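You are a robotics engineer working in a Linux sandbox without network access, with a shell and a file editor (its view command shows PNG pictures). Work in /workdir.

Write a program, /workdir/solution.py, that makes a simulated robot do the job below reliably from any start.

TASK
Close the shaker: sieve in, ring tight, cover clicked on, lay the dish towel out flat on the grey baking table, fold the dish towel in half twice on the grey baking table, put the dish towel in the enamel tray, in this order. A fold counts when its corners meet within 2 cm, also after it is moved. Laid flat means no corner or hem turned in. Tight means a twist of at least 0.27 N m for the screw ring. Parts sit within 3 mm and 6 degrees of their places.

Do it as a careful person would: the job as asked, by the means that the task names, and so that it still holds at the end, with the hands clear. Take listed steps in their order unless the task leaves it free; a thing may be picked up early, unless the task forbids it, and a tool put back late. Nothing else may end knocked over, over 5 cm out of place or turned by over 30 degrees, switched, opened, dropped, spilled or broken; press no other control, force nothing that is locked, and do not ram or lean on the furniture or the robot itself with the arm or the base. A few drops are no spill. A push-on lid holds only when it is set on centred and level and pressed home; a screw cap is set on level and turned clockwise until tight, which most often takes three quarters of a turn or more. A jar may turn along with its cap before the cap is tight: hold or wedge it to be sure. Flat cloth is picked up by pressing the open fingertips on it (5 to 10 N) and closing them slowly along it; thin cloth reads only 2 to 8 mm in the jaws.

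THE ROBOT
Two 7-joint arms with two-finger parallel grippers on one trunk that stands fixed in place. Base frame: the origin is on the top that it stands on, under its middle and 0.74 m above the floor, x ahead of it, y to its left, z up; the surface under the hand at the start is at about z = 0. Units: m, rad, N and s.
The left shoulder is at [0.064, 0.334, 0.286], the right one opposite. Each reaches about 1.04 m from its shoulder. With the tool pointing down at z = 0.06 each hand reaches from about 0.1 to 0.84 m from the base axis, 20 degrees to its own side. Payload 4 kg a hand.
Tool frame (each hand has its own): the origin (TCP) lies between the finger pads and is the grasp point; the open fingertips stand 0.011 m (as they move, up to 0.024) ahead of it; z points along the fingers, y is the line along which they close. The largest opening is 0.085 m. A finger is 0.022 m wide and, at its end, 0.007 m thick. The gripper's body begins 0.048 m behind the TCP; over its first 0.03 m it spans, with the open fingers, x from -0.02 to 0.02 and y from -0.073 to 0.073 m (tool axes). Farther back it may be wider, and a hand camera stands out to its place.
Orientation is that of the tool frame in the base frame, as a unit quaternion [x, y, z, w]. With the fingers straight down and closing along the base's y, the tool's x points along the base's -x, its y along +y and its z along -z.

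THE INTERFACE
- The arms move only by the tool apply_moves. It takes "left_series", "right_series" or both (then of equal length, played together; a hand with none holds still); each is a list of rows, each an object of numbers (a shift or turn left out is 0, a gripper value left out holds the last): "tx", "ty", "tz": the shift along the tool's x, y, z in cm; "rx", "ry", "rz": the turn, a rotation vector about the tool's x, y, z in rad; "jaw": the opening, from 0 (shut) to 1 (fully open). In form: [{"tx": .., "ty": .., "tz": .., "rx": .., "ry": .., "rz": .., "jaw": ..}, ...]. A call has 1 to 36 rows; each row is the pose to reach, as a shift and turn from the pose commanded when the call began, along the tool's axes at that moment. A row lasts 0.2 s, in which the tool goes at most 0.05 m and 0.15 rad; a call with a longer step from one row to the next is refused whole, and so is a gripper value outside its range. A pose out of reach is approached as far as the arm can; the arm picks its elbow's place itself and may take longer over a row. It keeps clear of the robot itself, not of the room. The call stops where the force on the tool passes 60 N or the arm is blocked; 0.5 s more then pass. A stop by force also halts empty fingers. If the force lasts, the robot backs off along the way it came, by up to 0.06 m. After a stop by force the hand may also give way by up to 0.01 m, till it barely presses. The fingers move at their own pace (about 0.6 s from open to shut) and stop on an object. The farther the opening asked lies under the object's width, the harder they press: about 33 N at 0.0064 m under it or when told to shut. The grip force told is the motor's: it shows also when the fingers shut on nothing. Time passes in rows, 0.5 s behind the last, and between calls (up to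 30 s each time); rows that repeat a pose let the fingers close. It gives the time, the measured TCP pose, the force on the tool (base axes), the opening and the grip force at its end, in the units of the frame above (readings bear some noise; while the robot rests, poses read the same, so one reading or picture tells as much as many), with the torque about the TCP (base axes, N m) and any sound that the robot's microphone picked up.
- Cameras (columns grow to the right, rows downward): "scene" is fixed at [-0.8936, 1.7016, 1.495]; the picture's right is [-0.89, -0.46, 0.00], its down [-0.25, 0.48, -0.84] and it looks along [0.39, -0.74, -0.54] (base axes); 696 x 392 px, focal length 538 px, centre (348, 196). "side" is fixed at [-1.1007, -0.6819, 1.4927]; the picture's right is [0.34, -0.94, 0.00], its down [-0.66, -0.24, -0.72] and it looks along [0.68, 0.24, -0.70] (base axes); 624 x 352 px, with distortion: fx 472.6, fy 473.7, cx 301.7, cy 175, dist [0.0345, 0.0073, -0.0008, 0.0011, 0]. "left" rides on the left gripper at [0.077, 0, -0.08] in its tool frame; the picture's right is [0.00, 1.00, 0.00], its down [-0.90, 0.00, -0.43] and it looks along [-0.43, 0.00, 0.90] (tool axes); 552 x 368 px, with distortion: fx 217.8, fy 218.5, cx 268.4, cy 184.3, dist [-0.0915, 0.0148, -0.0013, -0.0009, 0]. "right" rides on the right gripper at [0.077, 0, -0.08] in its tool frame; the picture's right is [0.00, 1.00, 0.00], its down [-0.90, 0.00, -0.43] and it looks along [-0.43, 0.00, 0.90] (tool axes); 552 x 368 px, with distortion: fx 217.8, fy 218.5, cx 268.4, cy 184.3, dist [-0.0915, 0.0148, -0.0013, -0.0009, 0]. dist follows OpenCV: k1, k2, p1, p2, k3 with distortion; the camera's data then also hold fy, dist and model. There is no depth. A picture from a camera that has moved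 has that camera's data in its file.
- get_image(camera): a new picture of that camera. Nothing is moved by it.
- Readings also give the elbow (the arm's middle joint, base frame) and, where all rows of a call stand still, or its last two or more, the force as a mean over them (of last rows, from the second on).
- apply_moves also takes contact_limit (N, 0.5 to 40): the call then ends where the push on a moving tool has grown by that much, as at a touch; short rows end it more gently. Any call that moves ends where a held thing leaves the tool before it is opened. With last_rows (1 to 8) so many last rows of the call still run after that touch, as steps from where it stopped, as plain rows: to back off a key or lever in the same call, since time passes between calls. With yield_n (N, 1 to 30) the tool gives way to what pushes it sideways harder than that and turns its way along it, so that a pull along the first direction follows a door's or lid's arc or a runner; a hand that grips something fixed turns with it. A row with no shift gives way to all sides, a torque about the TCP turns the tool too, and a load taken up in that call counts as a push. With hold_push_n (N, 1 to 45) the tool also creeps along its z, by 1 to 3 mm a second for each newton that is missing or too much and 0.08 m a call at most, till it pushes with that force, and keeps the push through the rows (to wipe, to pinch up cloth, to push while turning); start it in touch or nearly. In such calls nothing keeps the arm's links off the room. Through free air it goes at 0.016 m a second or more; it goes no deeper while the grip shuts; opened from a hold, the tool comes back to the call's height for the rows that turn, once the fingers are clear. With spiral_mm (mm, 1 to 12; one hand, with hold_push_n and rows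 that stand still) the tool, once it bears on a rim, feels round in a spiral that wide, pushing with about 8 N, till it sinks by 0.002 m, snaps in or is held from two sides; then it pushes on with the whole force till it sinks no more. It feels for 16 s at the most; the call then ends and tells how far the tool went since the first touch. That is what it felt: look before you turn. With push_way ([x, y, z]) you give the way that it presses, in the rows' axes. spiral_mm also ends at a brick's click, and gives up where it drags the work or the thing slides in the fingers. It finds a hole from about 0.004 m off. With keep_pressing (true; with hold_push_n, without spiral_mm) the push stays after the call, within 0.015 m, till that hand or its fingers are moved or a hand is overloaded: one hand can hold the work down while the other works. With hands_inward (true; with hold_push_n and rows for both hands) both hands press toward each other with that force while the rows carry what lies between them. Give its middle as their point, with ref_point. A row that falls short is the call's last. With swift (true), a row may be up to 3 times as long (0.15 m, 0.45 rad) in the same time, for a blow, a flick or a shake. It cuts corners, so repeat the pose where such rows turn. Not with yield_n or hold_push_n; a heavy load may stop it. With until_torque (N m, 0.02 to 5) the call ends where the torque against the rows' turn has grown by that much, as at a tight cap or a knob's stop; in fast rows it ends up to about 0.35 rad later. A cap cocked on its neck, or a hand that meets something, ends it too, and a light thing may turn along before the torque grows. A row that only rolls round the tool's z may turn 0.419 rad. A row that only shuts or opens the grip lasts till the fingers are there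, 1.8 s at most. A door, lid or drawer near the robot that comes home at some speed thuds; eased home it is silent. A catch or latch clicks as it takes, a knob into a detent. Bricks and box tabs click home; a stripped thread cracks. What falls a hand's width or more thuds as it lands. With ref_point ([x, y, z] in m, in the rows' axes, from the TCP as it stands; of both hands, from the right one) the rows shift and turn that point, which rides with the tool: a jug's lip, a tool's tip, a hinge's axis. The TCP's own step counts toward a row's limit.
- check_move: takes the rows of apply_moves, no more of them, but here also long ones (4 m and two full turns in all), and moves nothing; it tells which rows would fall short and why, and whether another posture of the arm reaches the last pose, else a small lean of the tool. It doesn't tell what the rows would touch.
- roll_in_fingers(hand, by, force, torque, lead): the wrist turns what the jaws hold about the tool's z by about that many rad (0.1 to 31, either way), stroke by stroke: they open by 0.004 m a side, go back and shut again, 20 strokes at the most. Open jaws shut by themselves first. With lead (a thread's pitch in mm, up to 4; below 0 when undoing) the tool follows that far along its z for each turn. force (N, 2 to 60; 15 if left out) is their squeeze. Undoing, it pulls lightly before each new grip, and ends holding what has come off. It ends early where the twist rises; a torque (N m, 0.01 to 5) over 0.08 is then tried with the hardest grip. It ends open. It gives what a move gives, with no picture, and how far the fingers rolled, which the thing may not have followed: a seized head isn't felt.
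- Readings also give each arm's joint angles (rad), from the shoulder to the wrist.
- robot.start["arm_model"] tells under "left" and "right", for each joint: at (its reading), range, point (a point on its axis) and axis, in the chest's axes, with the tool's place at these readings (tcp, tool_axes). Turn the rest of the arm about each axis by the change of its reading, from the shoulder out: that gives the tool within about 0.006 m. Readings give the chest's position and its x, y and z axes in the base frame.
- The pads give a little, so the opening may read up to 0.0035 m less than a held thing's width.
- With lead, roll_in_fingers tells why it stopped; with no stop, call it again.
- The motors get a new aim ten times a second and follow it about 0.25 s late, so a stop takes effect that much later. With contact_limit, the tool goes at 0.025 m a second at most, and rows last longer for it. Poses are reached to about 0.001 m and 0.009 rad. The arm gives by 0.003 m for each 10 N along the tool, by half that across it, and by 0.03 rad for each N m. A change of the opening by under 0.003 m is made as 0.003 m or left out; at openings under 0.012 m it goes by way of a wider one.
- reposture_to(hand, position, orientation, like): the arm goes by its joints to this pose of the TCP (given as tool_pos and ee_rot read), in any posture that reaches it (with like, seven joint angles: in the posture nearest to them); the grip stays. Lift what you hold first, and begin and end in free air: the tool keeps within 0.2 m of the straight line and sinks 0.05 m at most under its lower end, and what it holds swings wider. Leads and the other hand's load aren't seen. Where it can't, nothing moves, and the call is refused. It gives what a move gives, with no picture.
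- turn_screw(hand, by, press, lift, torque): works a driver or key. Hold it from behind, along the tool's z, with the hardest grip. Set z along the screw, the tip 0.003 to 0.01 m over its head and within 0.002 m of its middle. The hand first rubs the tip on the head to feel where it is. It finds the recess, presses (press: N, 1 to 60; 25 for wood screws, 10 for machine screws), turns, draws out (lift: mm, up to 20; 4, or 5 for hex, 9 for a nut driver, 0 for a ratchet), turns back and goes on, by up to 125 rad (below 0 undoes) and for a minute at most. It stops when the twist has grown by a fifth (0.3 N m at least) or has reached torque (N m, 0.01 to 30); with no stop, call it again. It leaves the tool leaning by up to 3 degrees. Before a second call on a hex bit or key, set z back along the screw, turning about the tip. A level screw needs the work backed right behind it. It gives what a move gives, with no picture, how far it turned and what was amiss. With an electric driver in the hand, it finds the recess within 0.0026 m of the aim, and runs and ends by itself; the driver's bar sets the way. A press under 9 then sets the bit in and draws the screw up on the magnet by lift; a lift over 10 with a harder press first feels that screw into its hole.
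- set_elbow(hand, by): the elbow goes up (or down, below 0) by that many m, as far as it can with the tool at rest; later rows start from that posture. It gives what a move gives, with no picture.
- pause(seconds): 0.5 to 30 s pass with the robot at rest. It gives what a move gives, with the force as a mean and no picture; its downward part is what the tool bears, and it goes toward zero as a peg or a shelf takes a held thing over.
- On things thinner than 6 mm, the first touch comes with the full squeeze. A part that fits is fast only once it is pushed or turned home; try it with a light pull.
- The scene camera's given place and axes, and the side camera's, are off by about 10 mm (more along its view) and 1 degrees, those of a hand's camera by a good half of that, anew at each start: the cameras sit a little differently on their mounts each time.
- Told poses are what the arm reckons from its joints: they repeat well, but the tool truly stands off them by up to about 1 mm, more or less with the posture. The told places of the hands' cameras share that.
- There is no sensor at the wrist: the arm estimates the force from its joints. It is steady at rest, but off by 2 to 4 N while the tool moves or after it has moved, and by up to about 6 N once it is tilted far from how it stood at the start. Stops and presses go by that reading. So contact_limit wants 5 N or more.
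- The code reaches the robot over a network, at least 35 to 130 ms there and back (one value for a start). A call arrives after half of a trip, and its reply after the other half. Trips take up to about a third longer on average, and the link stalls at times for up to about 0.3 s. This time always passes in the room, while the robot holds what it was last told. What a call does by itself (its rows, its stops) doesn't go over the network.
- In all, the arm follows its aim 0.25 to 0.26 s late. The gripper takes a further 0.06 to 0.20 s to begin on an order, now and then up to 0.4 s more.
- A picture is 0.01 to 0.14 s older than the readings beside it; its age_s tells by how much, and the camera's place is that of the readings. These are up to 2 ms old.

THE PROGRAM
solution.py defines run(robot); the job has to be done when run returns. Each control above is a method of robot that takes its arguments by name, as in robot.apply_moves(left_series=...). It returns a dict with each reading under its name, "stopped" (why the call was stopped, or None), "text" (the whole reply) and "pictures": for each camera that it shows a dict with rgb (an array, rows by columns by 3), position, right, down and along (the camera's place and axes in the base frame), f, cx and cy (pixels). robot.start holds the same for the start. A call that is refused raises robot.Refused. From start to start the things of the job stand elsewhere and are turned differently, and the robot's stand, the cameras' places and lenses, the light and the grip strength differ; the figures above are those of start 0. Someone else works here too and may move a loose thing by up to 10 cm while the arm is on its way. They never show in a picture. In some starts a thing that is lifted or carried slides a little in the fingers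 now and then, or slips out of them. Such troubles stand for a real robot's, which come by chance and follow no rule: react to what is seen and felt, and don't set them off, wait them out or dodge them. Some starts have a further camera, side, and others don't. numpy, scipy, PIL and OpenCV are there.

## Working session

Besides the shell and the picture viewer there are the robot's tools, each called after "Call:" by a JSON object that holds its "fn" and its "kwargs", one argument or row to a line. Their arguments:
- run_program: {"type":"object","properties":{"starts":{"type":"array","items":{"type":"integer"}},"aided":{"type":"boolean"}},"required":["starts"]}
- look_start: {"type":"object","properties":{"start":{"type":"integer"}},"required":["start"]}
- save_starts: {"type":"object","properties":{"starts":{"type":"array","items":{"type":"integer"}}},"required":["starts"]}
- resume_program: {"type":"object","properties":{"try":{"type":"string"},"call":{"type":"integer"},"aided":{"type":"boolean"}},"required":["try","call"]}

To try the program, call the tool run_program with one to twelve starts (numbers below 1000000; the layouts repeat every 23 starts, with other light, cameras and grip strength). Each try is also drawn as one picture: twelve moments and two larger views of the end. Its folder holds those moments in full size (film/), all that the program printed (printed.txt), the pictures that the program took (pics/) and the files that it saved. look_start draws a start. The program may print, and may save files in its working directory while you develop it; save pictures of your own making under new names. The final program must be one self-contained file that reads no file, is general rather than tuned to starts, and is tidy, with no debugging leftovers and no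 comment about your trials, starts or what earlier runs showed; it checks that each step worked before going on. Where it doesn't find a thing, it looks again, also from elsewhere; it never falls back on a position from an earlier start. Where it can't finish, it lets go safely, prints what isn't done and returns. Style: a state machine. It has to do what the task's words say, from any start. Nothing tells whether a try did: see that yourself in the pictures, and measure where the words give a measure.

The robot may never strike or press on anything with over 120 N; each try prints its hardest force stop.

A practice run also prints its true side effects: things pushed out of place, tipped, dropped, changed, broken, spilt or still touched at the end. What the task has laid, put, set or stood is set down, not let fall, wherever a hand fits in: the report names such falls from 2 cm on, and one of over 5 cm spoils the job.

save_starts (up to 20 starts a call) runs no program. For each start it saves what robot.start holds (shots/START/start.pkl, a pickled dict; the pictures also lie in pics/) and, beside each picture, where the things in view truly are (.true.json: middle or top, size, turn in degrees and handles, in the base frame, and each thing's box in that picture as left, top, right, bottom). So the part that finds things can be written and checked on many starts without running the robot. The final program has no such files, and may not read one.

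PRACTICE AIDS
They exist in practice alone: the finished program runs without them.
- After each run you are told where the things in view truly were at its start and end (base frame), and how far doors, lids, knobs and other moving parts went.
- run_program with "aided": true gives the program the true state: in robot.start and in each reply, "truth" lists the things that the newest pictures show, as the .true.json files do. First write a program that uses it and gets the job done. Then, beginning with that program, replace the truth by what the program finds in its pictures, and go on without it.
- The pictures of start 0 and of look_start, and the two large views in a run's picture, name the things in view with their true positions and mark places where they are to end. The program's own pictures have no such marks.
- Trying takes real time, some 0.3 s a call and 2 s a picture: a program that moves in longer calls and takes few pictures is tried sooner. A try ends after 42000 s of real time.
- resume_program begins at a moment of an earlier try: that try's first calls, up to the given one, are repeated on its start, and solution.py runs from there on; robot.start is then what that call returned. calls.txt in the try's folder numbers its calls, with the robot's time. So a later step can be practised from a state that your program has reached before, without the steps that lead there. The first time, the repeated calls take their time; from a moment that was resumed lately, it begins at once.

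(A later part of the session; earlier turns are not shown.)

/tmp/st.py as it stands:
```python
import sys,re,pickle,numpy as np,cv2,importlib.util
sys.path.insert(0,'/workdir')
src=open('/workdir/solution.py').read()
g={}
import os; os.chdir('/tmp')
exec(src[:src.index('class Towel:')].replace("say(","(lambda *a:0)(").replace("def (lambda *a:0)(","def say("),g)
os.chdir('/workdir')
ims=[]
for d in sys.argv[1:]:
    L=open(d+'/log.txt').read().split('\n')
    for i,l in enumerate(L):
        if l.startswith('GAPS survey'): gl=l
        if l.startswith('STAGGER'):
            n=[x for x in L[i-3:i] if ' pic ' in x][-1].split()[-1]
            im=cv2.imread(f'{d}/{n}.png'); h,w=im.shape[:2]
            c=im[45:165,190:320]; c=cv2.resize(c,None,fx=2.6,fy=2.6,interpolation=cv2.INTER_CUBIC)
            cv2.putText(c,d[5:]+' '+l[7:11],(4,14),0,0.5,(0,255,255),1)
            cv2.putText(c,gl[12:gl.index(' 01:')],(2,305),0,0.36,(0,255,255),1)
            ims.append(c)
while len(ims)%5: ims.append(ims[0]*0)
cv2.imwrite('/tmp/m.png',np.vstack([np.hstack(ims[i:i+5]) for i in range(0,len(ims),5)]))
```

```bash
cd /workdir; ls runs/112_start309 runs/112_start309/* | head -30; sed -n 100,152p runs/112_start309/calls.txt | tr '\n' ';'; echo; sed -n 140,162p runs/113_start309/log.txt | cut -c1-200; echo; grep -nE "^(STATE|FAILED|pressed|sight|sits|set )" runs/113_start307/log.txt | cut -c1-160
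```

```text
runs/112_start309/calls.txt
runs/112_start309/film.png
runs/112_start309/printed.txt
runs/112_start309/solution.py

runs/112_start309:
calls.txt
film.png
printed.txt
solution.py
100 219.4 s apply_moves;101 221.0 s apply_moves;102 222.8 s apply_moves;103 224.6 s apply_moves;104 226.4 s apply_moves;105 227.7 s apply_moves;106 228.9 s apply_moves;107 229.8 s apply_moves;108 230.6 s apply_moves;109 232.7 s apply_moves;110 234.1 s apply_moves;111 234.2 s check_move;112 237.2 s apply_moves;113 238.0 s apply_moves;114 238.1 s check_move;115 238.9 s apply_moves;116 239.0 s check_move;117 242.1 s apply_moves;118 242.2 s get_image;119 242.3 s check_move;120 244.6 s apply_moves;121 244.8 s get_image;122 244.9 s check_move;123 247.4 s apply_moves;124 247.5 s get_image;125 254.1 s check_move;126 256.7 s apply_moves;127 256.8 s get_image;128 257.0 s check_move;129 259.4 s apply_moves;130 259.6 s get_image;131 259.7 s check_move;132 262.0 s apply_moves;133 262.1 s get_image;134 262.3 s check_move;135 264.7 s apply_moves;136 264.9 s get_image;137 270.6 s check_move;138 273.2 s apply_moves;139 273.3 s get_image;140 273.5 s check_move;141 275.9 s apply_moves;142 276.0 s get_image;143 276.2 s check_move;144 278.5 s apply_moves;145 278.6 s get_image;146 278.8 s check_move;147 281.2 s apply_moves;148 281.4 s get_image;149 287.5 s check_move;150 290.1 s apply_moves;151 290.2 s get_image;152 291.1 s apply_moves;
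109 apply t=215.5(1) r [0.1692, 0.0974, 0.1957] F[0.4, 0.0, -0.3] w0.0850 g0
111 apply t=218.0(2) l [0.3673, 0.155, 0.1521] F[2.1, 0.5, 1.5] w0.0850 g0
113 apply t=219.9(2) l [0.2663, 0.1257, 0.0482] F[1.6, 0.8, 3.8] w0.0850 g0
114 apply t=224.4(3) l [0.2015, 0.1242, 0.0466] F[1.6, 0.7, 1.6] w0.0850 g0
115 apply t=226.9(3) l [0.2019, 0.1256, 0.0455] F[2.6, -1.6, 1.3] w0.0542 g36
116 pic p116r
sight cover [0.1968, 0.1251, 0.1064] score 0.64 share 1.00 true [0.196, 0.125, 0.113]
117 apply t=228.2(2) r [0.1968, 0.1256, 0.1519] F[-1.0, 0.9, 1.1] w0.0160 g0
118 apply t=230.0(3) r [0.1966, 0.1254, 0.1432] F[0.1, -0.9, 2.6] w0.0160 g0
    | stopped in row 6 (right hand): the force on the tool changed by as much as was asked; the commanded pose now lies on the row's line, as far along as the tool got
119 apply t=231.8(5) r [0.1969, 0.1259, 0.1408] F[-1.8, -3.5, 18.6] w0.0164 g1
120 apply t=233.6(4) r [0.1977, 0.1267, 0.1397] F[-4.1, -7.7, 35.4] w0.0148 g9
121 apply t=235.4(4) r [0.1974, 0.1261, 0.1386] F[-3.6, -9.0, 43.3] w0.0144 g8
    | heard: snap
122 apply t=236.3(2) r [0.1953, 0.1248, 0.1531] F[0.0, -0.4, 0.7] w0.0160 g0
    | stopped in row 1 (right hand): the held thing left the tool; the commanded pose is now the measured one
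123 apply t=237.2(1) r [0.1969, 0.1245, 0.1751] F[-0.2, 0.1, 0.0] w0.0160 g0
124 pic p124l
pressed True 0.0006 true {'centre': [0.197, 0.125, 0.109], 'yaw': -36.0, 'tilt': 0} {'centre': [0.197, 0.125, 0.055], 'yaw': -103.0, 'tilt': 0}
125 apply t=239.3(2) l [0.2019, 0.1255, 0.0456] F[3.6, -0.1, 1.4] w0.0850 g0
126 apply t=240.7(1) l [0.3014, 0.1259, 0.0966] F[3.5, 0.9, 2.8] w0.0850 g0
128 apply t=243.7(2) l [0.45, 0.4003, 0.2491] F[-1.6, -0.4, 0.2] w0.0850 g0
STATE turn to towel call 128 t 243.7

1:STATE look round call 0 t 0.0
26:STATE sieve call 24 t 34.2
37:sight sieve [0.0111, 0.2178, 0.0086] score 0.54 share 0.94 true [0.006, 0.217, 0.018]
51:sight sieve [0.1742, 0.2322, 0.0112] score 0.49 share 0.98 true [0.174, 0.232, 0.022]
59:sight can [0.1949, 0.1252, 0.0118] score 0.63 share 0.98 true [0.195, 0.125, 0.055]
64:set sieve True short -0.0059 off [0.0011, 0.0005] true {'centre': [0.196, 0.125, 0.101], 'yaw': 133.0, 'tilt': 0} {'centre': [0.195, 0.125, 0.055], 'yaw': -9
69:sits sieve [0.0004, 0.0002, -0.0005] 1.0 true {'centre': [0.195, 0.125, 0.101], 'yaw': 133.0, 'tilt': 0} {'centre': [0.195, 0.125, 0.055], 'yaw': -90.0, 'til
70:STATE ring call 61 t 80.4
74:sight ring [0.0961, 0.1966, 0.0112] score 0.59 share 1.00 true [0.096, 0.196, 0.02]
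82:sight sieve [0.1944, 0.1262, 0.0912] score 0.56 share 1.00 true [0.194, 0.127, 0.101]
87:set ring True short -0.0012 off [0.0002, 0.0001] true {'centre': [0.194, 0.126, 0.099], 'yaw': -14.0, 'tilt': 0} {'centre': [0.194, 0.126, 0.055], 'yaw': -90
92:sits ring [0.0002, 0.0001, -0.0014] 1.0 true {'centre': [0.194, 0.126, 0.099], 'yaw': -14.0, 'tilt': 0} {'centre': [0.194, 0.126, 0.055], 'yaw': -90.0, 'tilt
99:sight ring [0.1942, 0.1273, 0.0907] score 0.62 share 1.00 true [0.194, 0.127, 0.099]
113:STATE cover call 96 t 186.3
125:sight cover [0.1123, 0.053, 0.0107] score 0.05 share 0.04 true [0.14, -0.028, 0.007]
127:FAILED cover the cover is not where it lay
132:STATE cover call 113 t 205.4
156:sight cover [0.1404, -0.0271, -0.0015] score 0.22 share 0.98 true [0.14, -0.028, 0.007]
158:FAILED cover the cover is not where it lay
161:STATE cover call 131 t 221.8
186:sight cover [0.1404, -0.0273, -0.0013] score 0.49 share 1.00 true [0.14, -0.028, 0.007]
189:FAILED cover a pose was out of reach
192:STATE cover call 150 t 240.3
217:sight cover [0.1407, -0.0268, -0.0007] score 0.10 share 0.48 true [0.14, -0.028, 0.007]
225:sight ring [0.1952, 0.127, 0.0859] score 0.62 share 1.00 true [0.195, 0.127, 0.094]
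230:set cover True short -0.0027 off [0.0002, 0.0002] true {'centre': [0.195, 0.127, 0.111], 'yaw': 175.0, 'tilt': 0} {'centre': [0.195, 0.126, 0.055], 'yaw': -
235:sits cover [-0.0003, -0.0004, -0.0028] 1.0 true {'centre': [0.195, 0.126, 0.111], 'yaw': 175.0, 'tilt': 1} {'centre': [0.195, 0.126, 0.055], 'yaw': -102.0, 
242:sight cover [0.195, 0.1274, 0.1061] score 0.63 share 1.00 true [0.194, 0.128, 0.111]
253:pressed True 0.0004 true {'centre': [0.194, 0.127, 0.108], 'yaw': 174.0, 'tilt': 0} {'centre': [0.194, 0.127, 0.055], 'yaw': -104.0, 'tilt': 0}
257:STATE turn to towel call 197 t 303.0
```

```bash
cd /workdir; python3 /tmp/st.py runs/113_start20{0,1,2,5,6,9} runs/111_start2*; python3 dev/diff.py runs/113_start20*; for s in 200 201 202 205 206 207 209; do echo == $s; grep -E "^(GAPS (survey|towed)|RECT)" runs/113_start$s/log.txt | tail -6 | cut -c1-230; done
```

```text
113_start200 init short far 0 near -1 | shut far 2 near 2 (moved 21 21)| closed far -1 near 2 (moved 22 19)| apex far 17 near 6, inner -1| landed far 10 near 14, inner -5| survey far 10 near 14, inner -5|
113_start201 init short far -1 near 0 | shut far -2 near 2 (moved 17 26)| closed far -2 near 2 (moved 17 21)| apex far 4 near -4, inner 9| landed far 1 near 3, inner 9| survey far 1 near 3, inner 9|
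113_start202 init short far -2 near -4 | shut far 0 near -4 (moved 19 21)| closed far -1 near -4 (moved 18 17)| apex far 6 near -2, inner 2| landed far 3 near 8, inner 2| survey far 3 near 8, inner 2|
113_start204 init short far 4 near -2 | shut far 17 near -2 (moved 23 22)| closed far 17 near -3 (moved 22 18)| survey far 2 near 0, inner 0|
113_start205 init short far -2 near 1 | shut far -2 near -1 (moved 17 20)| closed far -3 near -1 (moved 16 19)| apex far -7 near -7, inner 3| landed far -7 near -18, inner 13| survey far -6 near -18, inner 14|
113_start206 init short far 2 near 0 | shut far 2 near 0 (moved 19 19)| closed far 2 near 0 (moved 22 15)| apex far 1 near 6, inner -5| landed far -2 near 8, inner -1| survey far -2 near 9, inner -1|
113_start207 init short far -10 near 0 | shut far -10 near -1 (moved 17 21)| closed far -10 near 0 (moved 19 18)| apex far 3 near 6, inner -11| landed far 11 near 9, inner 1| survey far 12 near 10, inner 1|
113_start209 init short far -7 near 6 | shut far -9 near 10 (moved 27 17)| closed far -9 near 10 (moved 30 15)| apex far -1 near 27, inner -30| landed far -2 near -9, inner 17| survey far -2 near -9, inner 18| 
113_start209 init short far 2 near 2 | shut far 1 near 2 (moved 16 21)| closed far 2 near 2 (moved 16 21)| apex far 6 near 11, inner -1| landed far 5 near 31, inner 4| survey far 4 near 31, inner 4|
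== 200
RECT [[279, -94], [621, -103], [636, 135], [287, 145]] sides [342, 238, 349, 239] bulge 6 skew 7 blunt [5, 3, 6, 2]
GAPS survey (545 71 18) (529 81 12) (539 86 5) (545 72 1) 01:19 32:15 03:17 12:13 02:20 13:21 0.27
RECT [[323, -115], [557, -87], [548, 85], [300, 49]] sides [236, 172, 251, 165] bulge 7 skew 9 blunt [4, 1, 8, 8]
GAPS towed (221 -553 22) (210 -543 17) (222 -536 11) (234 -543 7) 01:15 32:14 03:22 12:15 02:20 13:26 0.25
GAPS survey (221 -553 22) (210 -543 17) (222 -536 11) (234 -543 7) 01:15 32:14 03:22 12:15 02:20 13:26 0.27
RECT [[93, -795], [297, -695], [229, -542], [15, -661]] sides [227, 168, 245, 155] bulge 7 skew 3 blunt [4, 3, 5, 0]
== 201
RECT [[285, -101], [627, -102], [625, 144], [284, 139]] sides [342, 246, 342, 240] bulge 5 skew 0 blunt [7, 4, 2, 1]
GAPS survey (551 62 1) (544 65 5) (548 74 8) (552 73 9) 01:8 32:4 03:13 12:10 02:14 13:12 0.26
RECT [[325, -114], [568, -94], [546, 73], [310, 52]] sides [244, 168, 237, 167] bulge 6 skew -6 blunt [4, 10, 0, 4]
GAPS towed (238 -546 5) (229 -548 10) (227 -541 12) (232 -545 13) 01:10 32:6 03:10 12:7 02:13 13:5 0.24
GAPS survey (238 -546 5) (229 -547 10) (227 -541 12) (232 -544 13) 01:10 32:5 03:10 12:6 02:13 13:5 0.27
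RECT [[116, -798], [311, -688], [234, -546], [33, -663]] sides [223, 162, 233, 158] bulge 8 skew 0 blunt [2, 6, 5, 1]
== 202
RECT [[275, -100], [622, -102], [626, 143], [282, 141]] sides [347, 245, 343, 241] bulge 8 skew 8 blunt [6, 6, 2, 2]
GAPS survey (553 68 2) (541 76 1) (543 78 5) (546 75 11) 01:14 32:7 03:13 12:4 02:14 13:11 0.26
RECT [[323, -116], [565, -89], [551, 82], [309, 56]] sides [244, 171, 244, 173] bulge 7 skew 6 blunt [3, 10, 9, 2]
GAPS towed (236 -471 7) (224 -465 5) (223 -465 11) (226 -469 15) 01:13 32:6 03:12 12:6 02:14 13:10 0.24
GAPS survey (237 -471 7) (225 -465 5) (224 -464 11) (227 -469 16) 01:13 32:7 03:13 12:6 02:15 13:11 0.26
RECT [[14, -655], [246, -635], [234, -473], [-6, -498]] sides [233, 163, 241, 158] bulge 8 skew 0 blunt [8, 11, 9, 1]
== 205
RECT [[278, -96], [624, -101], [625, 142], [281, 141]] sides [345, 243, 344, 237] bulge 7 skew 1 blunt [10, 2, 3, 0]
GAPS survey (549 64 1) (543 82 3) (548 84 8) (542 78 9) 01:19 32:8 03:17 12:7 02:21 13:7 0.26
RECT [[328, -116], [564, -88], [549, 86], [301, 55]] sides [238, 175, 249, 173] bulge 3 skew 0 blunt [2, 8, 5, 5]
GAPS towed (211 -508 5) (195 -499 7) (195 -497 17) (191 -513 15) 01:18 32:16 03:22 12:10 02:22 13:16 0.25
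GAPS survey (211 -508 5) (195 -498 7) (195 -497 17) (191 -512 15) 01:18 32:15 03:22 12:10 02:22 13:16 0.27
RECT [[128, -778], [304, -637], [196, -503], [20, -660]] sides [226, 172, 236, 159] bulge 7 skew -2 blunt [5, 8, 2, 4]
== 206
RECT [[279, -93], [619, -103], [626, 135], [282, 144]] sides [340, 238, 344, 238] bulge 6 skew -3 blunt [4, 7, 0, 3]
GAPS survey (538 75 11) (541 73 11) (526 74 2) (527 65 1) 01:3 32:9 03:17 12:17 02:15 13:18 0.27
RECT [[325, -117], [559, -94], [543, 72], [290, 36]] sides [235, 167, 255, 157] bulge 5 skew -10 blunt [1, 2, 9, 9]
GAPS towed (281 -616 13) (290 -615 18) (293 -613 7) (295 -622 7) 01:10 32:9 03:16 12:11 02:13 13:13 0.24
GAPS survey (281 -616 13) (290 -615 18) (293 -613 7) (295 -622 7) 01:10 32:9 03:16 12:11 02:13 13:13 0.26
RECT [[56, -770], [284, -779], [294, -617], [61, -610]] sides [229, 162, 233, 160] bulge 4 skew 2 blunt [2, 4, 7, 1]
== 207
RECT [[314, -118], [564, -99], [543, 86], [300, 61]] sides [251, 186, 244, 180] bulge 9 skew -2 blunt [13, 9, 10, 10]
GAPS survey (353 222 1) (414 183 6) (420 108 1) (447 75 13) 01:72 32:44 03:174 12:75 02:132 13:113 0.23
RECT [[491, 17], [575, 207], [512, 386], [300, 170]] sides [208, 190, 303, 245] bulge 56 skew 71 blunt [22, 48, 54, 43]
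GAPS survey (455 157 17) (423 -72 8) (531 193 7) (486 387 20) 01:231 32:199 03:232 12:286 02:84 13:463 0.38
GAPS survey (502 -42 6) (472 -400 49) (411 -194 1) (508 44 15) 01:361 32:257 03:86 12:220 02:177 13:446 0.42
GAPS survey (379 174 17) (634 -191 7) (407 -88 1) (575 299 1) 01:445 32:421 03:233 12:249 02:263 13:493 0.53
== 209
RECT [[275, -99], [619, -103], [625, 135], [283, 143]] sides [344, 238, 342, 242] bulge 7 skew 4 blunt [6, 5, 0, 3]
GAPS survey (518 74 1) (510 43 1) (539 74 6) (536 78 3) 01:32 32:5 03:18 12:42 02:21 13:43 0.27
RECT [[318, -119], [559, -91], [542, 81], [286, 49]] sides [243, 173, 258, 171] bulge 6 skew -5 blunt [7, 1, 9, 13]
GAPS towed (303 -575 6) (301 -590 5) (302 -583 14) (314 -580 10) 01:15 32:13 03:12 12:11 02:11 13:17 0.25
GAPS survey (303 -575 6) (301 -590 5) (302 -583 14) (315 -581 10) 01:15 32:13 03:14 12:11 02:11 13:17 0.26
RECT [[306, -581], [102, -468], [30, -614], [228, -721]] sides [233, 162, 225, 161] bulge 7 skew -3 blunt [2, 8, 6, 2]
```

View /tmp/m.png

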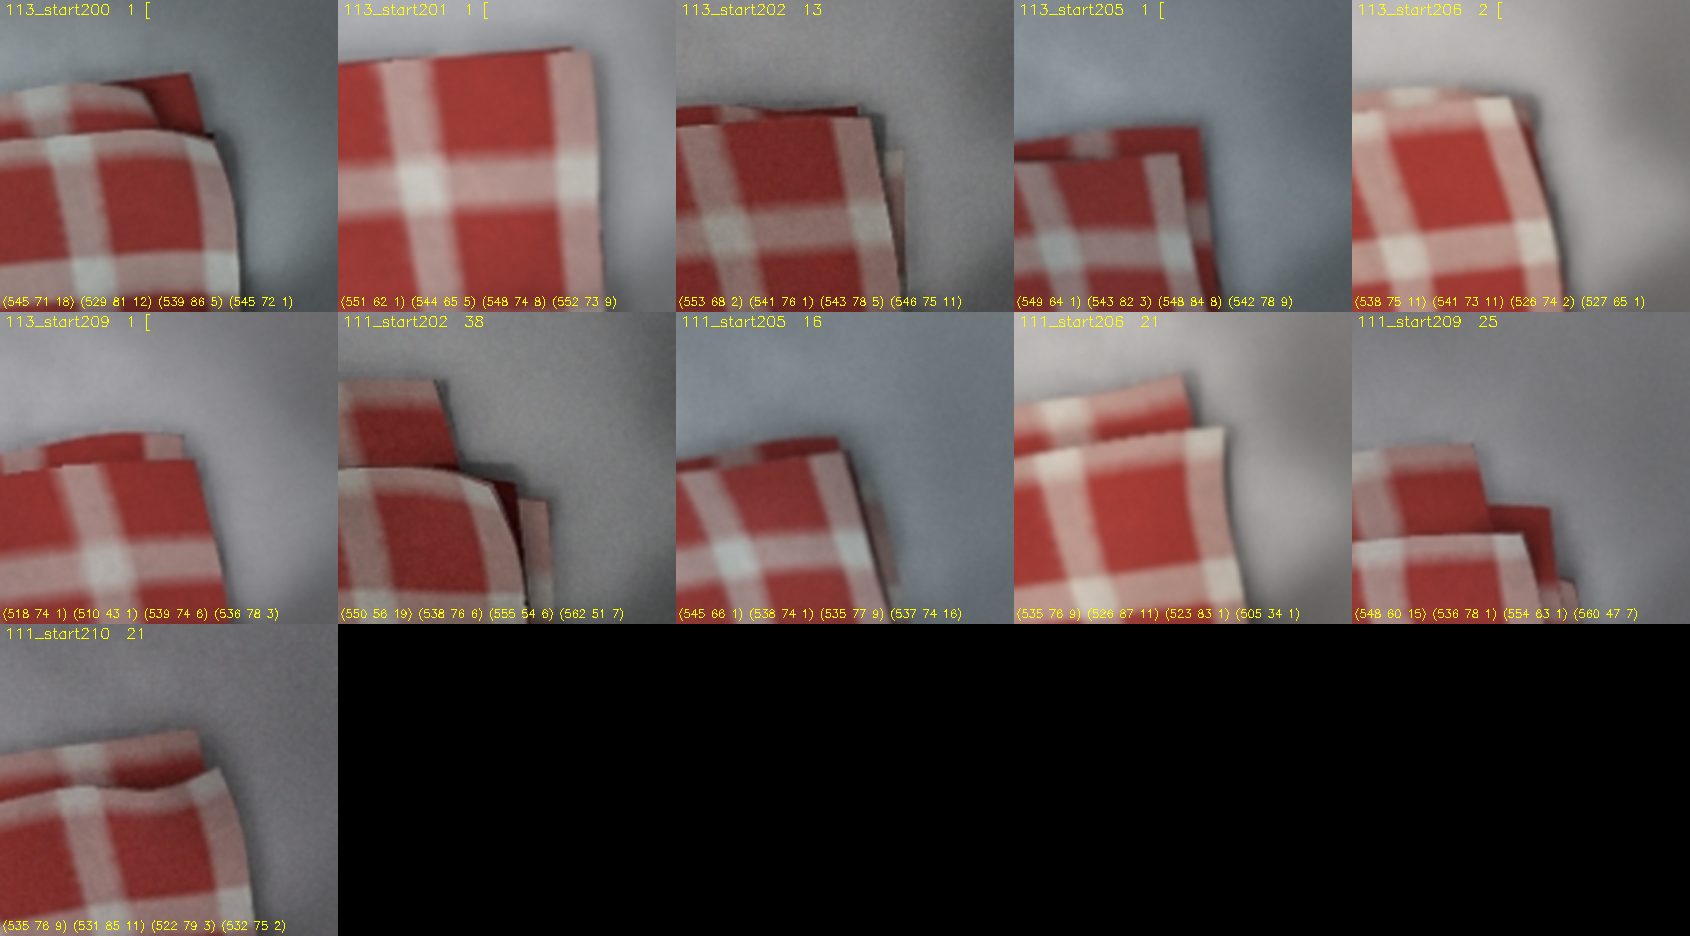

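View /workdir/runs/112_start309/film.png

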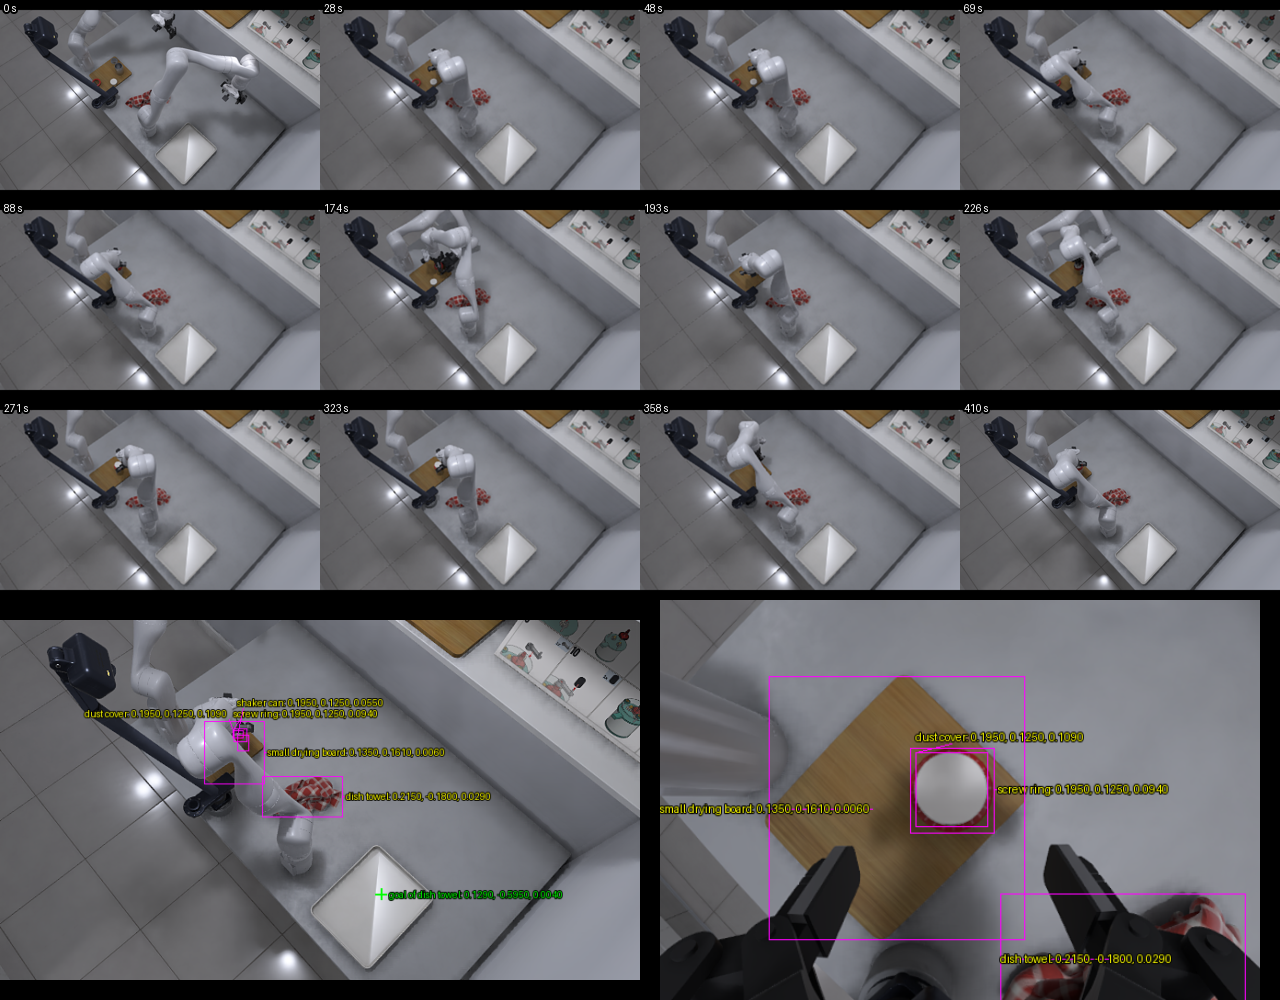

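```bash
cd /workdir; ls dev /tmp/src_* -d; ls dev; for d in $(ls runs | cut -d_ -f1 | sort -u); do f=$(ls -d runs/${d}_* | head -1); n=$(ls -d runs/${d}_* | wc -l); echo "$d n=$n $(grep -ohE 'def (\w*fold\w*|carry\w*|flip\w*|lay_over\w*)' $f/solution.py 2>/dev/null | sort -u | tr '\n' ' ' | sed 's/def //g')"; done | awk '{k=$0; sub(/^[0-9]+ n=[0-9]+ /,"",k); if(k!=p){print} p=k}'
```

```text
/tmp/src_067
/tmp/src_068
/tmp/src_075
/tmp/src_078
/tmp/src_086
/tmp/src_093
/tmp/src_095
/tmp/src_100
/tmp/src_101
/tmp/src_111
/tmp/src_112
/tmp/src_113
dev
build.py
cfeat.py
cfeat2.py
cset.py
cshow.py
diff.py
dry.py
e_sight_air.py
f_towel_air.py
f_towel_v1.py
face.py
ff.py
fold_head.py
fold_tail.py
g.sh
geo.py
hooks.py
l.sh
last.sh
lib0.py
lib1.py
lib2.py
lint.py
mont.py
off.py
r.sh
shear.py
spreads.py
state_200.pkl
state_201.pkl
state_202.pkl
state_203.pkl
state_204.pkl
state_205.pkl
state_206.pkl
state_207.pkl
state_208.pkl
state_209.pkl
state_210.pkl
state_211.pkl
state_3.pkl
state_6.pkl
sum.sh
sv.py
t.py
t1.py
t_const.py
t_parts.py
t_parts2.py
t_plan.py
t_tips.py
top.py
tow.py
x.sh
010 n=1 fold 
028 n=8 
038 n=1 fold 
039 n=1 carry fold 
042 n=1 carry fold fold1 fold2 
047 n=2 
057 n=2 first_fold fold second_fold 
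081 n=1 first_fold second_fold 
088 n=1 first_fold fold second_fold 
```

```bash
cd /workdir; for d in 010 038 039 042; do f=$(ls -d runs/${d}_* | head -1); echo "=== $f"; awk '/^ *def (fold|carry|fold1|fold2)\(/{p=1} p{print; n++} n>45{exit}' $f/solution.py | cut -c1-190; done; ls runs | sed -n 1,400p | cut -d_ -f1 | uniq -c | awk '{printf "%s:%s ",$2,$1}'
```

```text
=== runs/010_start0
    def fold(b,spots,d,D,w=0.04,inset=0.006,tilt=0.6,apex=0.12,reach=0.026,tag='',pics=True):
        "spots: hem points; d: way of the fold; D: hem to hem"
        d=np.array([d[0],d[1],0.]); Z=np.array([0,0,1.]); ax=np.cross(Z,d)
        P={h:np.array([v[0],v[1],0.]) for h,v in spots.items()}
        R={h:down(natyaw(h,P[h]+d*D/2,math.atan2(d[1],d[0])+PI/2)) for h in P}
        T=lambda a:Rot.from_rotvec(ax*a).as_matrix()
        def snap(n):
            if pics:
                for h in P: b.pic(h,tag+n)
        b.go({h:A(P[h]+d*inset+Z*0.08,R[h],w/0.085) for h in P},{h:A(P[h]+d*inset+Z*(tip_ahead(w)+0.004)) for h in P})
        b.raw(**{h+'_series':[{}]*2+[{'jaw':0.2},{'jaw':0}] for h in P},hold_push_n=7); snap('shut')
        def tip(h,s,z,a): return A(P[h]+d*s+Z*z-T(a)@R[h][:,2]*0.024,T(a)@R[h],0)
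        b.go({h:tip(h,inset+0.03,0.04,0) for h in P},{h:tip(h,D/2,apex,tilt/2) for h in P}); snap('apex')
        b.go({h:tip(h,D-reach-0.04,0.05,tilt) for h in P},{h:tip(h,D-reach,0.014,tilt) for h in P}); snap('end')
        b.go({h:A(jaw=0.25) for h in P},{h:A() for h in P}); snap('open')
        b.go({h:A(b.pose(h)[0]+d*0.03+Z*0.015) for h in P},{h:A(b.pose(h)[0]+d*0.04+Z*0.08) for h in P}); snap('free')
def run(robot):
    b=Bot(robot); b.pic('scene'); c=b.corners()[:,:2]
    e=unit(c[1]-c[0]); d=np.array([-e[1],e[0]])
    b.fold({'left':c[1]-e*0.018,'right':c[0]+e*0.018},d,0.336,tag='1')
    b.go({'left':A([0.40,0.36,0.25],inward('left',0.0),1),'right':A([0.40,-0.1,0.25],inward('right',0.0),1)})
    b.pic('right','top'); b.pic('left','top'); c=b.corners()[:,:2]
    b.fold({'right':(c[1]+c[2])/2-d*0.082},-e,0.494,apex=0.17,tag='2')
    b.go({'right':A([0.40,-0.2,0.25],inward('right',0.0),1)}); b.pic('right','top')
=== runs/038_start0
def fold(arms,eyes,length,start,turn,way,tag):
    held={h:(arms.place(h)+arms.axes(h)[:,2]*tip_ahead(0),arms.axes(h)) for h in HANDS}; mid=at_height(sum(p for p,_ in held.values())/2,0); R=turned(Z*turn)
    def both(p,z,R=R):
        return {h:to(at_height(p+R@(q-mid),z)-(R@ax)[:,2]*tip_ahead(0),R@ax) for h,(q,ax) in held.items()}
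    arms.go(both(mid,length*0.8,np.eye(3)),both(start,length+0.012),soft=3); snap(eyes,'apex'+tag)
    T=length+0.07
    arms.go(*[both(start+way*s,z) for s,z in ((0.075,length-0.033),(0.145,length-0.083),(T-0.038,0.04),(T,0.012))],soft=3); snap(eyes,'end'+tag,['right'])
    arms.go({**{h:to(width=0.035) for h in HANDS},'rows':2})
    arms.leave(both(start+way*(T+0.015),0.07))
    return start+way*T
def run(robot):
    arms=Arms(robot); eyes=Eyes(arms); towel=Towel(arms,eyes)
    c=peek(eyes); c[:,2]=0; c[3]=c[0]+c[2]-c[1]
    far,near=(c[0]+c[1])/2,(c[2]+c[3])/2; u=unit(far-near); v=np.cross(Z,u); a=heading(u); w=0.046; bias=0.003
    spots={'right':(far-u*0.026+v*bias,down(a+PI,0.2)),'left':(near+u*0.016+v*bias,down(a+PI,0))}
    pinch(arms,eyes,spots,w,10,0.003,[{'left':to((0.38,0.15,0.15),spots['left'][1],w),'right':to((0.56,-0.15,0.15),spots['right'][1],w)}],'1')
    end=fold(arms,eyes,LONG/2,vec(0.445,0.08,0),-a,-Y,'1')
    arms.leave({h:to((0.47,-0.12+0.13*SIDE[h],0.2),inward(h,0),OPEN) for h in HANDS}); snap(eyes,'top1')
    c=corners(arms); c[:,2]=0
    u=unit(c[1]-c[2]); v=np.cross(Z,u); mid=(c[1]+c[2])/2; hem=mid+v*min(0,(c[0]-c[1])@v); crease=mid-v*((mid-end)@v+0.008); a=heading(u); bias=-0.004
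    spots={'left':(hem-v*0.016+u*bias,down(a+1.5*PI)),'right':(crease+v*0.018+u*bias,down(a+0.5*PI))}
    pinch(arms,eyes,spots,0.066,10,0.006,(),'2')
    fold(arms,eyes,SHORT/2,vec(0.29,-0.12,0),-a,X,'2')
    p=at_height(arms.place('right'),0)-X*0.015; ax=arms.axes('right')
    arms.leave({'left':to((0.44,0.1,0.2),inward('left',0),OPEN),'right':to((0.44,-0.2,0.16),inward('right',0),OPEN)}); snap(eyes,'top2')
    pinch(arms,eyes,{'right':(p-X*0.01,ax)},0.05,8,0.012,(),'3')
    centre=vec(0.156,-0.574,0); yaw=math.radians(-13); R=turned(Z*yaw); E=centre-R@vec(0.106,0.078,0); d=R@unit(vec(0.23,0.162,0)); T=turned(Z*(yaw-PI/2))
    arms.move('right',to(at_height(arms.place('right'),0.06)+vec(0.01,-0.02,0)),to(at_height(E+d*0.44,0.07),turned(Z*(yaw-PI/2)*0.5)@ax),to(at_height(E+d*0.25,0.078),turned(Z*(yaw-PI/2)*0.85
    arms.grip('right',0.035); arms.leave({'right':to(at_height(E,0.1))}); arms.leave({'right':to(at_height(centre,0.22),None,OPEN)}); snap(eyes,'top3',['right'])
=== runs/039_start0
def fold(arms,eyes,length,start,turn,way,tag):
    held={h:(arms.place(h)+arms.axes(h)[:,2]*tip_ahead(0),arms.axes(h)) for h in HANDS}; mid=at_height(sum(p for p,_ in held.values())/2,0); R=turned(Z*turn)
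    def both(p,z,R=R,width=0):
        return {h:to(at_height(p+R@(q-mid),z)-(R@ax)[:,2]*tip_ahead(0),R@ax,width) for h,(q,ax) in held.items()}
    arms.go(both(mid,length*0.8,np.eye(3)),both(start,length+0.012),soft=3); snap(eyes,'apex'+tag)
    c=corners(arms)
    if norm(c[0]-c[1])>0.06: raise Failed('fell')
    T=length+0.07
    arms.go(*[both(start+way*s,z) for s,z in ((0.075,length-0.033),(0.145,length-0.083),(T-0.038,0.04),(T,0.012))],soft=3); snap(eyes,'end'+tag,['right'])
    arms.go({**{h:to(width=0.035) for h in HANDS},'rows':2})
    arms.leave(both(start+way*(T+0.015),0.07,width=None))
    return start+way*T
def carry(arms,eyes):
    p=at_height(arms.place('right'),0)-X*0.015; ax=arms.axes('right')
    arms.leave({'left':to((0.44,0.1,0.2),inward('left',0),OPEN),'right':to((0.44,-0.2,0.16),inward('right',0),OPEN)}); snap(eyes,'top2')
    pinch(arms,eyes,{'right':(p-X*0.01,ax)},0.046,8,0.012,(),'3')
    centre=vec(0.156,-0.574,0); yaw=math.radians(-13); R=turned(Z*yaw); E=centre-R@vec(0.106,0.078,0); d=R@unit(vec(0.23,0.162,0)); T=turned(Z*(yaw-PI/2))
    arms.move('right',to(at_height(arms.place('right'),0.06)+vec(0.01,-0.02,0),None,0),to(at_height(E+d*0.44,0.07),turned(Z*(yaw-PI/2)*0.5)@ax),to(at_height(E+d*0.25,0.078),turned(Z*(yaw-PI/
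    arms.grip('right',0.035); arms.leave({'right':to(at_height(E,0.1))}); arms.leave({'right':to(at_height(centre,0.22),None,OPEN)}); snap(eyes,'top3',['right'])
def start(robot):
    arms=Arms(robot); eyes=Eyes(arms)
    c=peek(eyes); c[:,2]=0
    u=unit(c[1]-c[2]); v=np.cross(Z,u); mid=(c[1]+c[2])/2; hem=mid+v*min(0,(c[0]-c[1])@v); crease=vec(0.4455,-0.251,0); a=heading(u)
    return arms,eyes,u,v,hem,crease,a
def run(robot):
    arms,eyes,u,v,hem,crease,a=start(robot)
    spots={'left':(hem-v*0.012+u*0.002,down(a+1.5*PI)),'right':(crease+v*0.018,down(a+0.5*PI))}
    try:
        pinch(arms,eyes,spots,0.047,10,0.006,(),'2')
        fold(arms,eyes,SHORT/2,vec(0.29,-0.12,0),-a,X,'2')
        carry(arms,eyes)
    except Failed as e: say('FAILED',e)
=== runs/042_start0
def fold(arms,eyes,length,start,turn,way,tag,lean=0.0,drag=0.05):
    held={h:(arms.place(h)+arms.axes(h)[:,2]*tip_ahead(0),arms.axes(h)) for h in HANDS}; mid=at_height(sum(p for p,_ in held.values())/2,0); R=turned(Z*turn)
    def both(p,z,R=R,width=0,a=0,back=0):
        L=turned(np.cross(Z,way)*a*lean)
        return {h:to(at_height(p+R@(q-mid),z)-(L@R@ax)[:,2]*(tip_ahead(0)+back),L@R@ax,width) for h,(q,ax) in held.items()}
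    arms.go(both(mid,length*0.8,np.eye(3)),both(mid,length+0.015,np.eye(3)),both(start,length+0.012),soft=3); snap(eyes,'apex'+tag,['right'])
    c=corners(arms)
    if norm(c[0]-c[1])>0.06: raise Failed('fell')
    T=length+drag
    arms.go(*[both(start+way*s,z,a=a) for s,z,a in ((0.065,length-0.033,0.2),(0.125,length-0.083,0.5),(T-0.038,0.04,0.9),(T,0.013,1))],soft=3); snap(eyes,'end'+tag,['right'])
    arms.go({**both(start+way*T,0.013+0.006*lean,width=0.025,a=1),'rows':2})
    arms.leave(both(start+way*(T+0.01),0.02,width=None,a=1,back=0.06))
    return start+way*T
def fold1(arms,eyes):
    c=peek(eyes); c[:,2]=0; c[3]=c[0]+c[2]-c[1]
    far,near=(c[0]+c[1])/2,(c[2]+c[3])/2; u=unit(far-near); a=heading(u); w=0.046
    spots={'right':(far-u*0.024,down(a+PI,0.1)),'left':(near+u*0.016,down(a+PI,0))}
    pinch(arms,eyes,spots,w,10,0.003,[{'left':to((0.38,0.15,0.15),spots['left'][1],w),'right':to((0.56,-0.15,0.15),spots['right'][1],w)}],'1')
    end=fold(arms,eyes,LONG/2,vec(0.44,-0.19,0),-a,Y,'1')
    arms.leave({'left':to((0.42,0.15,0.17),down(PI/2),OPEN),'right':to((0.48,-0.14,0.17),down(PI/2),OPEN)}); snap(eyes,'top1')
def fold2(arms,eyes,land=-100,lean=0.75,end=(0.42,-0.06,0)):
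    c=peek(eyes); c[:,2]=0
    u=unit(c[0]-c[3]) if abs(norm(c[0]-c[3])-SHORT)<0.004 else unit(c[1]-c[2]); v=np.cross(Z,u); mid=c[1]-u*(SHORT/2+0.002)+u*((c[0]-c[1])@u)/2; hem=mid+v*max(0,(c[0]-c[1])@v); crease=mid+v*
    spots={'right':(hem+v*0.014,down(a+0.5*PI)),'left':(crease-v*0.018,down(a+0.5*PI))}
    pinch(arms,eyes,spots,0.08,10,0.006,(),'2')
    way=turned(Z*math.radians(land))[:,0]
    end=fold(arms,eyes,SHORT/2,vec(*end)-way*(SHORT/2+0.05),math.radians(land+180)-a,way,'2',lean)
    arms.leave({'left':to((0.36,0.15,0.2),down(PI),OPEN),'right':to((0.48,-0.2,0.16),down(PI*1.2),OPEN)}); snap(eyes,'top2')
def carry(arms,eyes):
    p=at_height(arms.place('right'),0)-X*0.015; ax=arms.axes('right')
    arms.leave({'left':to((0.44,0.1,0.2),inward('left',0),OPEN),'right':to((0.44,-0.2,0.16),inward('right',0),OPEN)}); snap(eyes,'top2')
    pinch(arms,eyes,{'right':(p-X*0.01,ax)},0.046,8,0.012,(),'3')
    centre=vec(0.156,-0.574,0); yaw=math.radians(-13); R=turned(Z*yaw); E=centre-R@vec(0.106,0.078,0); d=R@unit(vec(0.23,0.162,0)); T=turned(Z*(yaw-PI/2))
    arms.move('right',to(at_height(arms.place('right'),0.06)+vec(0.01,-0.02,0),None,0),to(at_height(E+d*0.44,0.07),turned(Z*(yaw-PI/2)*0.5)@ax),to(at_height(E+d*0.25,0.078),turned(Z*(yaw-PI/
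    arms.grip('right',0.035); arms.leave({'right':to(at_height(E,0.1))}); arms.leave({'right':to(at_height(centre,0.22),None,OPEN)}); snap(eyes,'top3',['right'])
def start(robot):
    arms=Arms(robot); eyes=Eyes(arms)
    c=peek(eyes); c[:,2]=0
    u=unit(c[1]-c[2]); v=np.cross(Z,u); mid=(c[1]+c[2])/2; hem=mid+v*min(0,(c[0]-c[1])@v); crease=vec(0.4455,-0.251,0); a=heading(u)
    return arms,eyes,u,v,hem,crease,a
def run(robot):
    arms=Arms(robot); eyes=Eyes(arms)
    try:
        fold1(arms,eyes); fold2(arms,eyes)
    except Failed as e: say('FAILED',e)
003:1 004:1 005:4 006:2 007:2 008:1 009:1 010:1 011:1 012:1 013:1 014:1 015:1 016:1 017:1 018:1 019:1 020:1 021:1 022:1 023:1 024:1 025:1 026:1 027:1 028:8 029:2 030:1 031:1 032:1 033:2 034:2 035:2 036:1 037:1 038:1 039:1 040:1 041:1 042:1 043:1 044:1 045:1 046:1 047:2 048:2 049:2 050:1 051:1 052:1 053:1 054:1 055:1 056:1 057:2 058:1 059:1 060:1 061:1 062:1 063:1 064:1 065:1 066:1 067:3 068:3 069:1 070:1 071:1 072:1 073:1 074:1 075:1 076:1 077:1 078:1 079:1 080:1 081:1 082:1 083:1 084:1 085:1 086:1 087:1 088:1 089:1 090:1 091:1 092:1 093:1 094:1 095:1 096:1 097:1 098:1 099:1 100:6 101:12 102:1 103:1 104:1 105:1 106:1 107:1 108:1 109:1 110:1 111:12 112:12 113:12 
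```

```bash
cd /workdir; for d in 010 011 012 013 014 038 039 040 041 042 043 044 045 046; do for f in $(ls -d runs/${d}_* 2>/dev/null | head -1); do echo "=== $f"; grep -h "^GAPS" $f/log.txt $f/printed.txt 2>/dev/null | tail -5 | cut -c1-170; done; done
```

```text
=== runs/010_start0
=== runs/011_start0
=== runs/012_start0
=== runs/013_start0
=== runs/014_start0
=== runs/038_start0
GAPS top2 (464 -171 1) (379 -11 2) (387 1 3) (285 -189 1) 01:181 32:215 03:179 12:14 02:188 13:201 0.35
GAPS before3 (464 -171 1) (379 -11 2) (387 1 3) (285 -189 1) 01:181 32:215 03:179 12:14 02:188 13:201 0.35
GAPS after3 (469 -174 1) (394 -14 2) (404 -5 3) (294 -197 1) 01:176 32:221 03:176 12:13 02:181 13:208 0.33
GAPS tray (188 -425 23) (301 -579 6) (277 -569 7) (148 -424 24) 01:191 32:194 03:40 12:26 02:170 13:218 0.33
GAPS top3 (192 -424 14) (304 -580 6) (280 -570 7) (151 -422 17) 01:192 32:196 03:41 12:26 02:170 13:220 0.34
=== runs/039_start0
GAPS before2 (624 -21 1) (616 -12 1) (274 -7 4) (294 -30 1) 01:12 32:30 03:330 12:342 02:350 13:322 0.51
GAPS after2 (616 -25 1) (598 -13 2) (296 -6 4) (308 -33 1) 01:21 32:29 03:308 12:302 02:320 13:290 0.46
GAPS apex2 (361 -62 1) (299 -6 21) (267 8 29) (305 -94 1) 01:85 32:112 03:64 12:35 02:120 13:90 0.12
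=== runs/040_start0
GAPS after2 (578 -11 1) (569 -4 1) (312 -7 2) (332 -31 1) 01:11 32:31 03:246 12:257 02:266 13:238 0.39
GAPS apex2 (296 0 37) (301 3 41) (275 5 38) (293 -12 45) 01:7 32:25 03:14 12:26 02:21 13:17 0.06
=== runs/041_start0
GAPS apex2 (296 0 35) (298 1 39) (273 4 36) (293 -13 43) 01:4 32:27 03:15 12:25 02:23 13:15 0.06
GAPS end2 (394 2 1) (406 4 1) (387 4 8) (391 -6 3) 01:12 32:11 03:8 12:20 02:10 13:18 0.23
GAPS free2 (394 2 1) (406 4 1) (387 3 9) (391 -6 3) 01:12 32:11 03:8 12:20 02:10 13:18 0.26
GAPS top2 (394 2 1) (406 4 1) (387 3 9) (391 -6 3) 01:12 32:11 03:8 12:20 02:10 13:18 0.26
GAPS after3 (393 -1 1) (405 1 1) (386 -1 9) (390 -9 2) 01:12 32:11 03:8 12:20 02:10 13:18 0.26
=== runs/042_start0
GAPS after1 (642 -231 1) (643 211 1) (302 225 1) (305 -218 12) 01:442 32:443 03:337 12:341 02:568 13:546 0.91
=== runs/043_start0
GAPS top1 (630 -5 2) (624 4 1) (280 13 1) (291 7 12) 01:10 32:16 03:339 12:344 02:350 13:333 0.5
GAPS after2 (593 -7 2) (590 2 1) (320 5 1) (332 4 13) 01:9 32:17 03:261 12:270 02:273 13:258 0.41
GAPS apex2 (589 145 37) (578 141 36) (586 138 34) (572 106 50) 01:11 32:38 03:44 12:8 02:8 13:38 0.07
GAPS end2 (572 52 3) (565 54 3) (572 54 1) (547 20 1) 01:7 32:42 03:40 12:7 02:2 13:38 0.25
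GAPS top2 (571 53 3) (565 54 3) (572 54 1) (547 20 1) 01:6 32:42 03:40 12:7 02:2 13:38 0.26
=== runs/044_start0
GAPS after2 (594 -7 2) (590 2 1) (321 6 1) (332 5 13) 01:9 32:16 03:262 12:269 02:273 13:258 0.4
GAPS apex2 (554 190 36) (547 186 36) (553 184 33) (554 152 49) 01:8 32:35 03:40 12:7 02:6 13:37 0.06
GAPS end2 (570 95 4) (565 94 3) (570 97 1) (561 62 1) 01:5 32:36 03:34 12:6 02:3 13:32 0.24
=== runs/045_start0
GAPS before3 (570 95 4) (565 95 3) (570 97 1) (561 63 1) 01:5 32:35 03:33 12:5 02:3 13:32 0.26
GAPS after3 (556 89 5) (556 92 3) (562 94 1) (553 60 1) 01:3 32:35 03:29 12:6 02:8 13:32 0.25
GAPS mid (463 -300 5) (462 -297 3) (465 -292 1) (476 -326 1) 01:3 32:35 03:29 12:6 02:9 13:32 0.25
GAPS tray (276 -556 10) (277 -550 8) (287 -553 6) (293 -578 5) 01:6 32:25 03:28 12:10 02:12 13:32 0.26
GAPS top3 (277 -556 10) (278 -550 8) (287 -553 6) (293 -578 5) 01:6 32:25 03:27 12:9 02:11 13:31 0.26
=== runs/046_start0
GAPS f (627 -261 1) (637 233 1) (301 244 1) (286 -246 8) 01:494 32:490 03:341 12:336 02:601 13:593 1.0
GAPS p (627 -261 1) (637 232 1) (300 244 1) (287 -252 9) 01:493 32:496 03:340 12:337 02:601 13:597 1.0
GAPS f (628 -261 1) (637 232 1) (300 244 1) (286 -249 7) 01:493 32:493 03:342 12:337 02:602 13:595 1.0
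GAPS p (628 -261 1) (637 232 1) (299 243 1) (286 -254 7) 01:493 32:497 03:342 12:338 02:601 13:599 1.0
GAPS f (628 -261 1) (637 232 1) (299 243 1) (286 -250 7) 01:493 32:493 03:342 12:338 02:601 13:596 1.0
```

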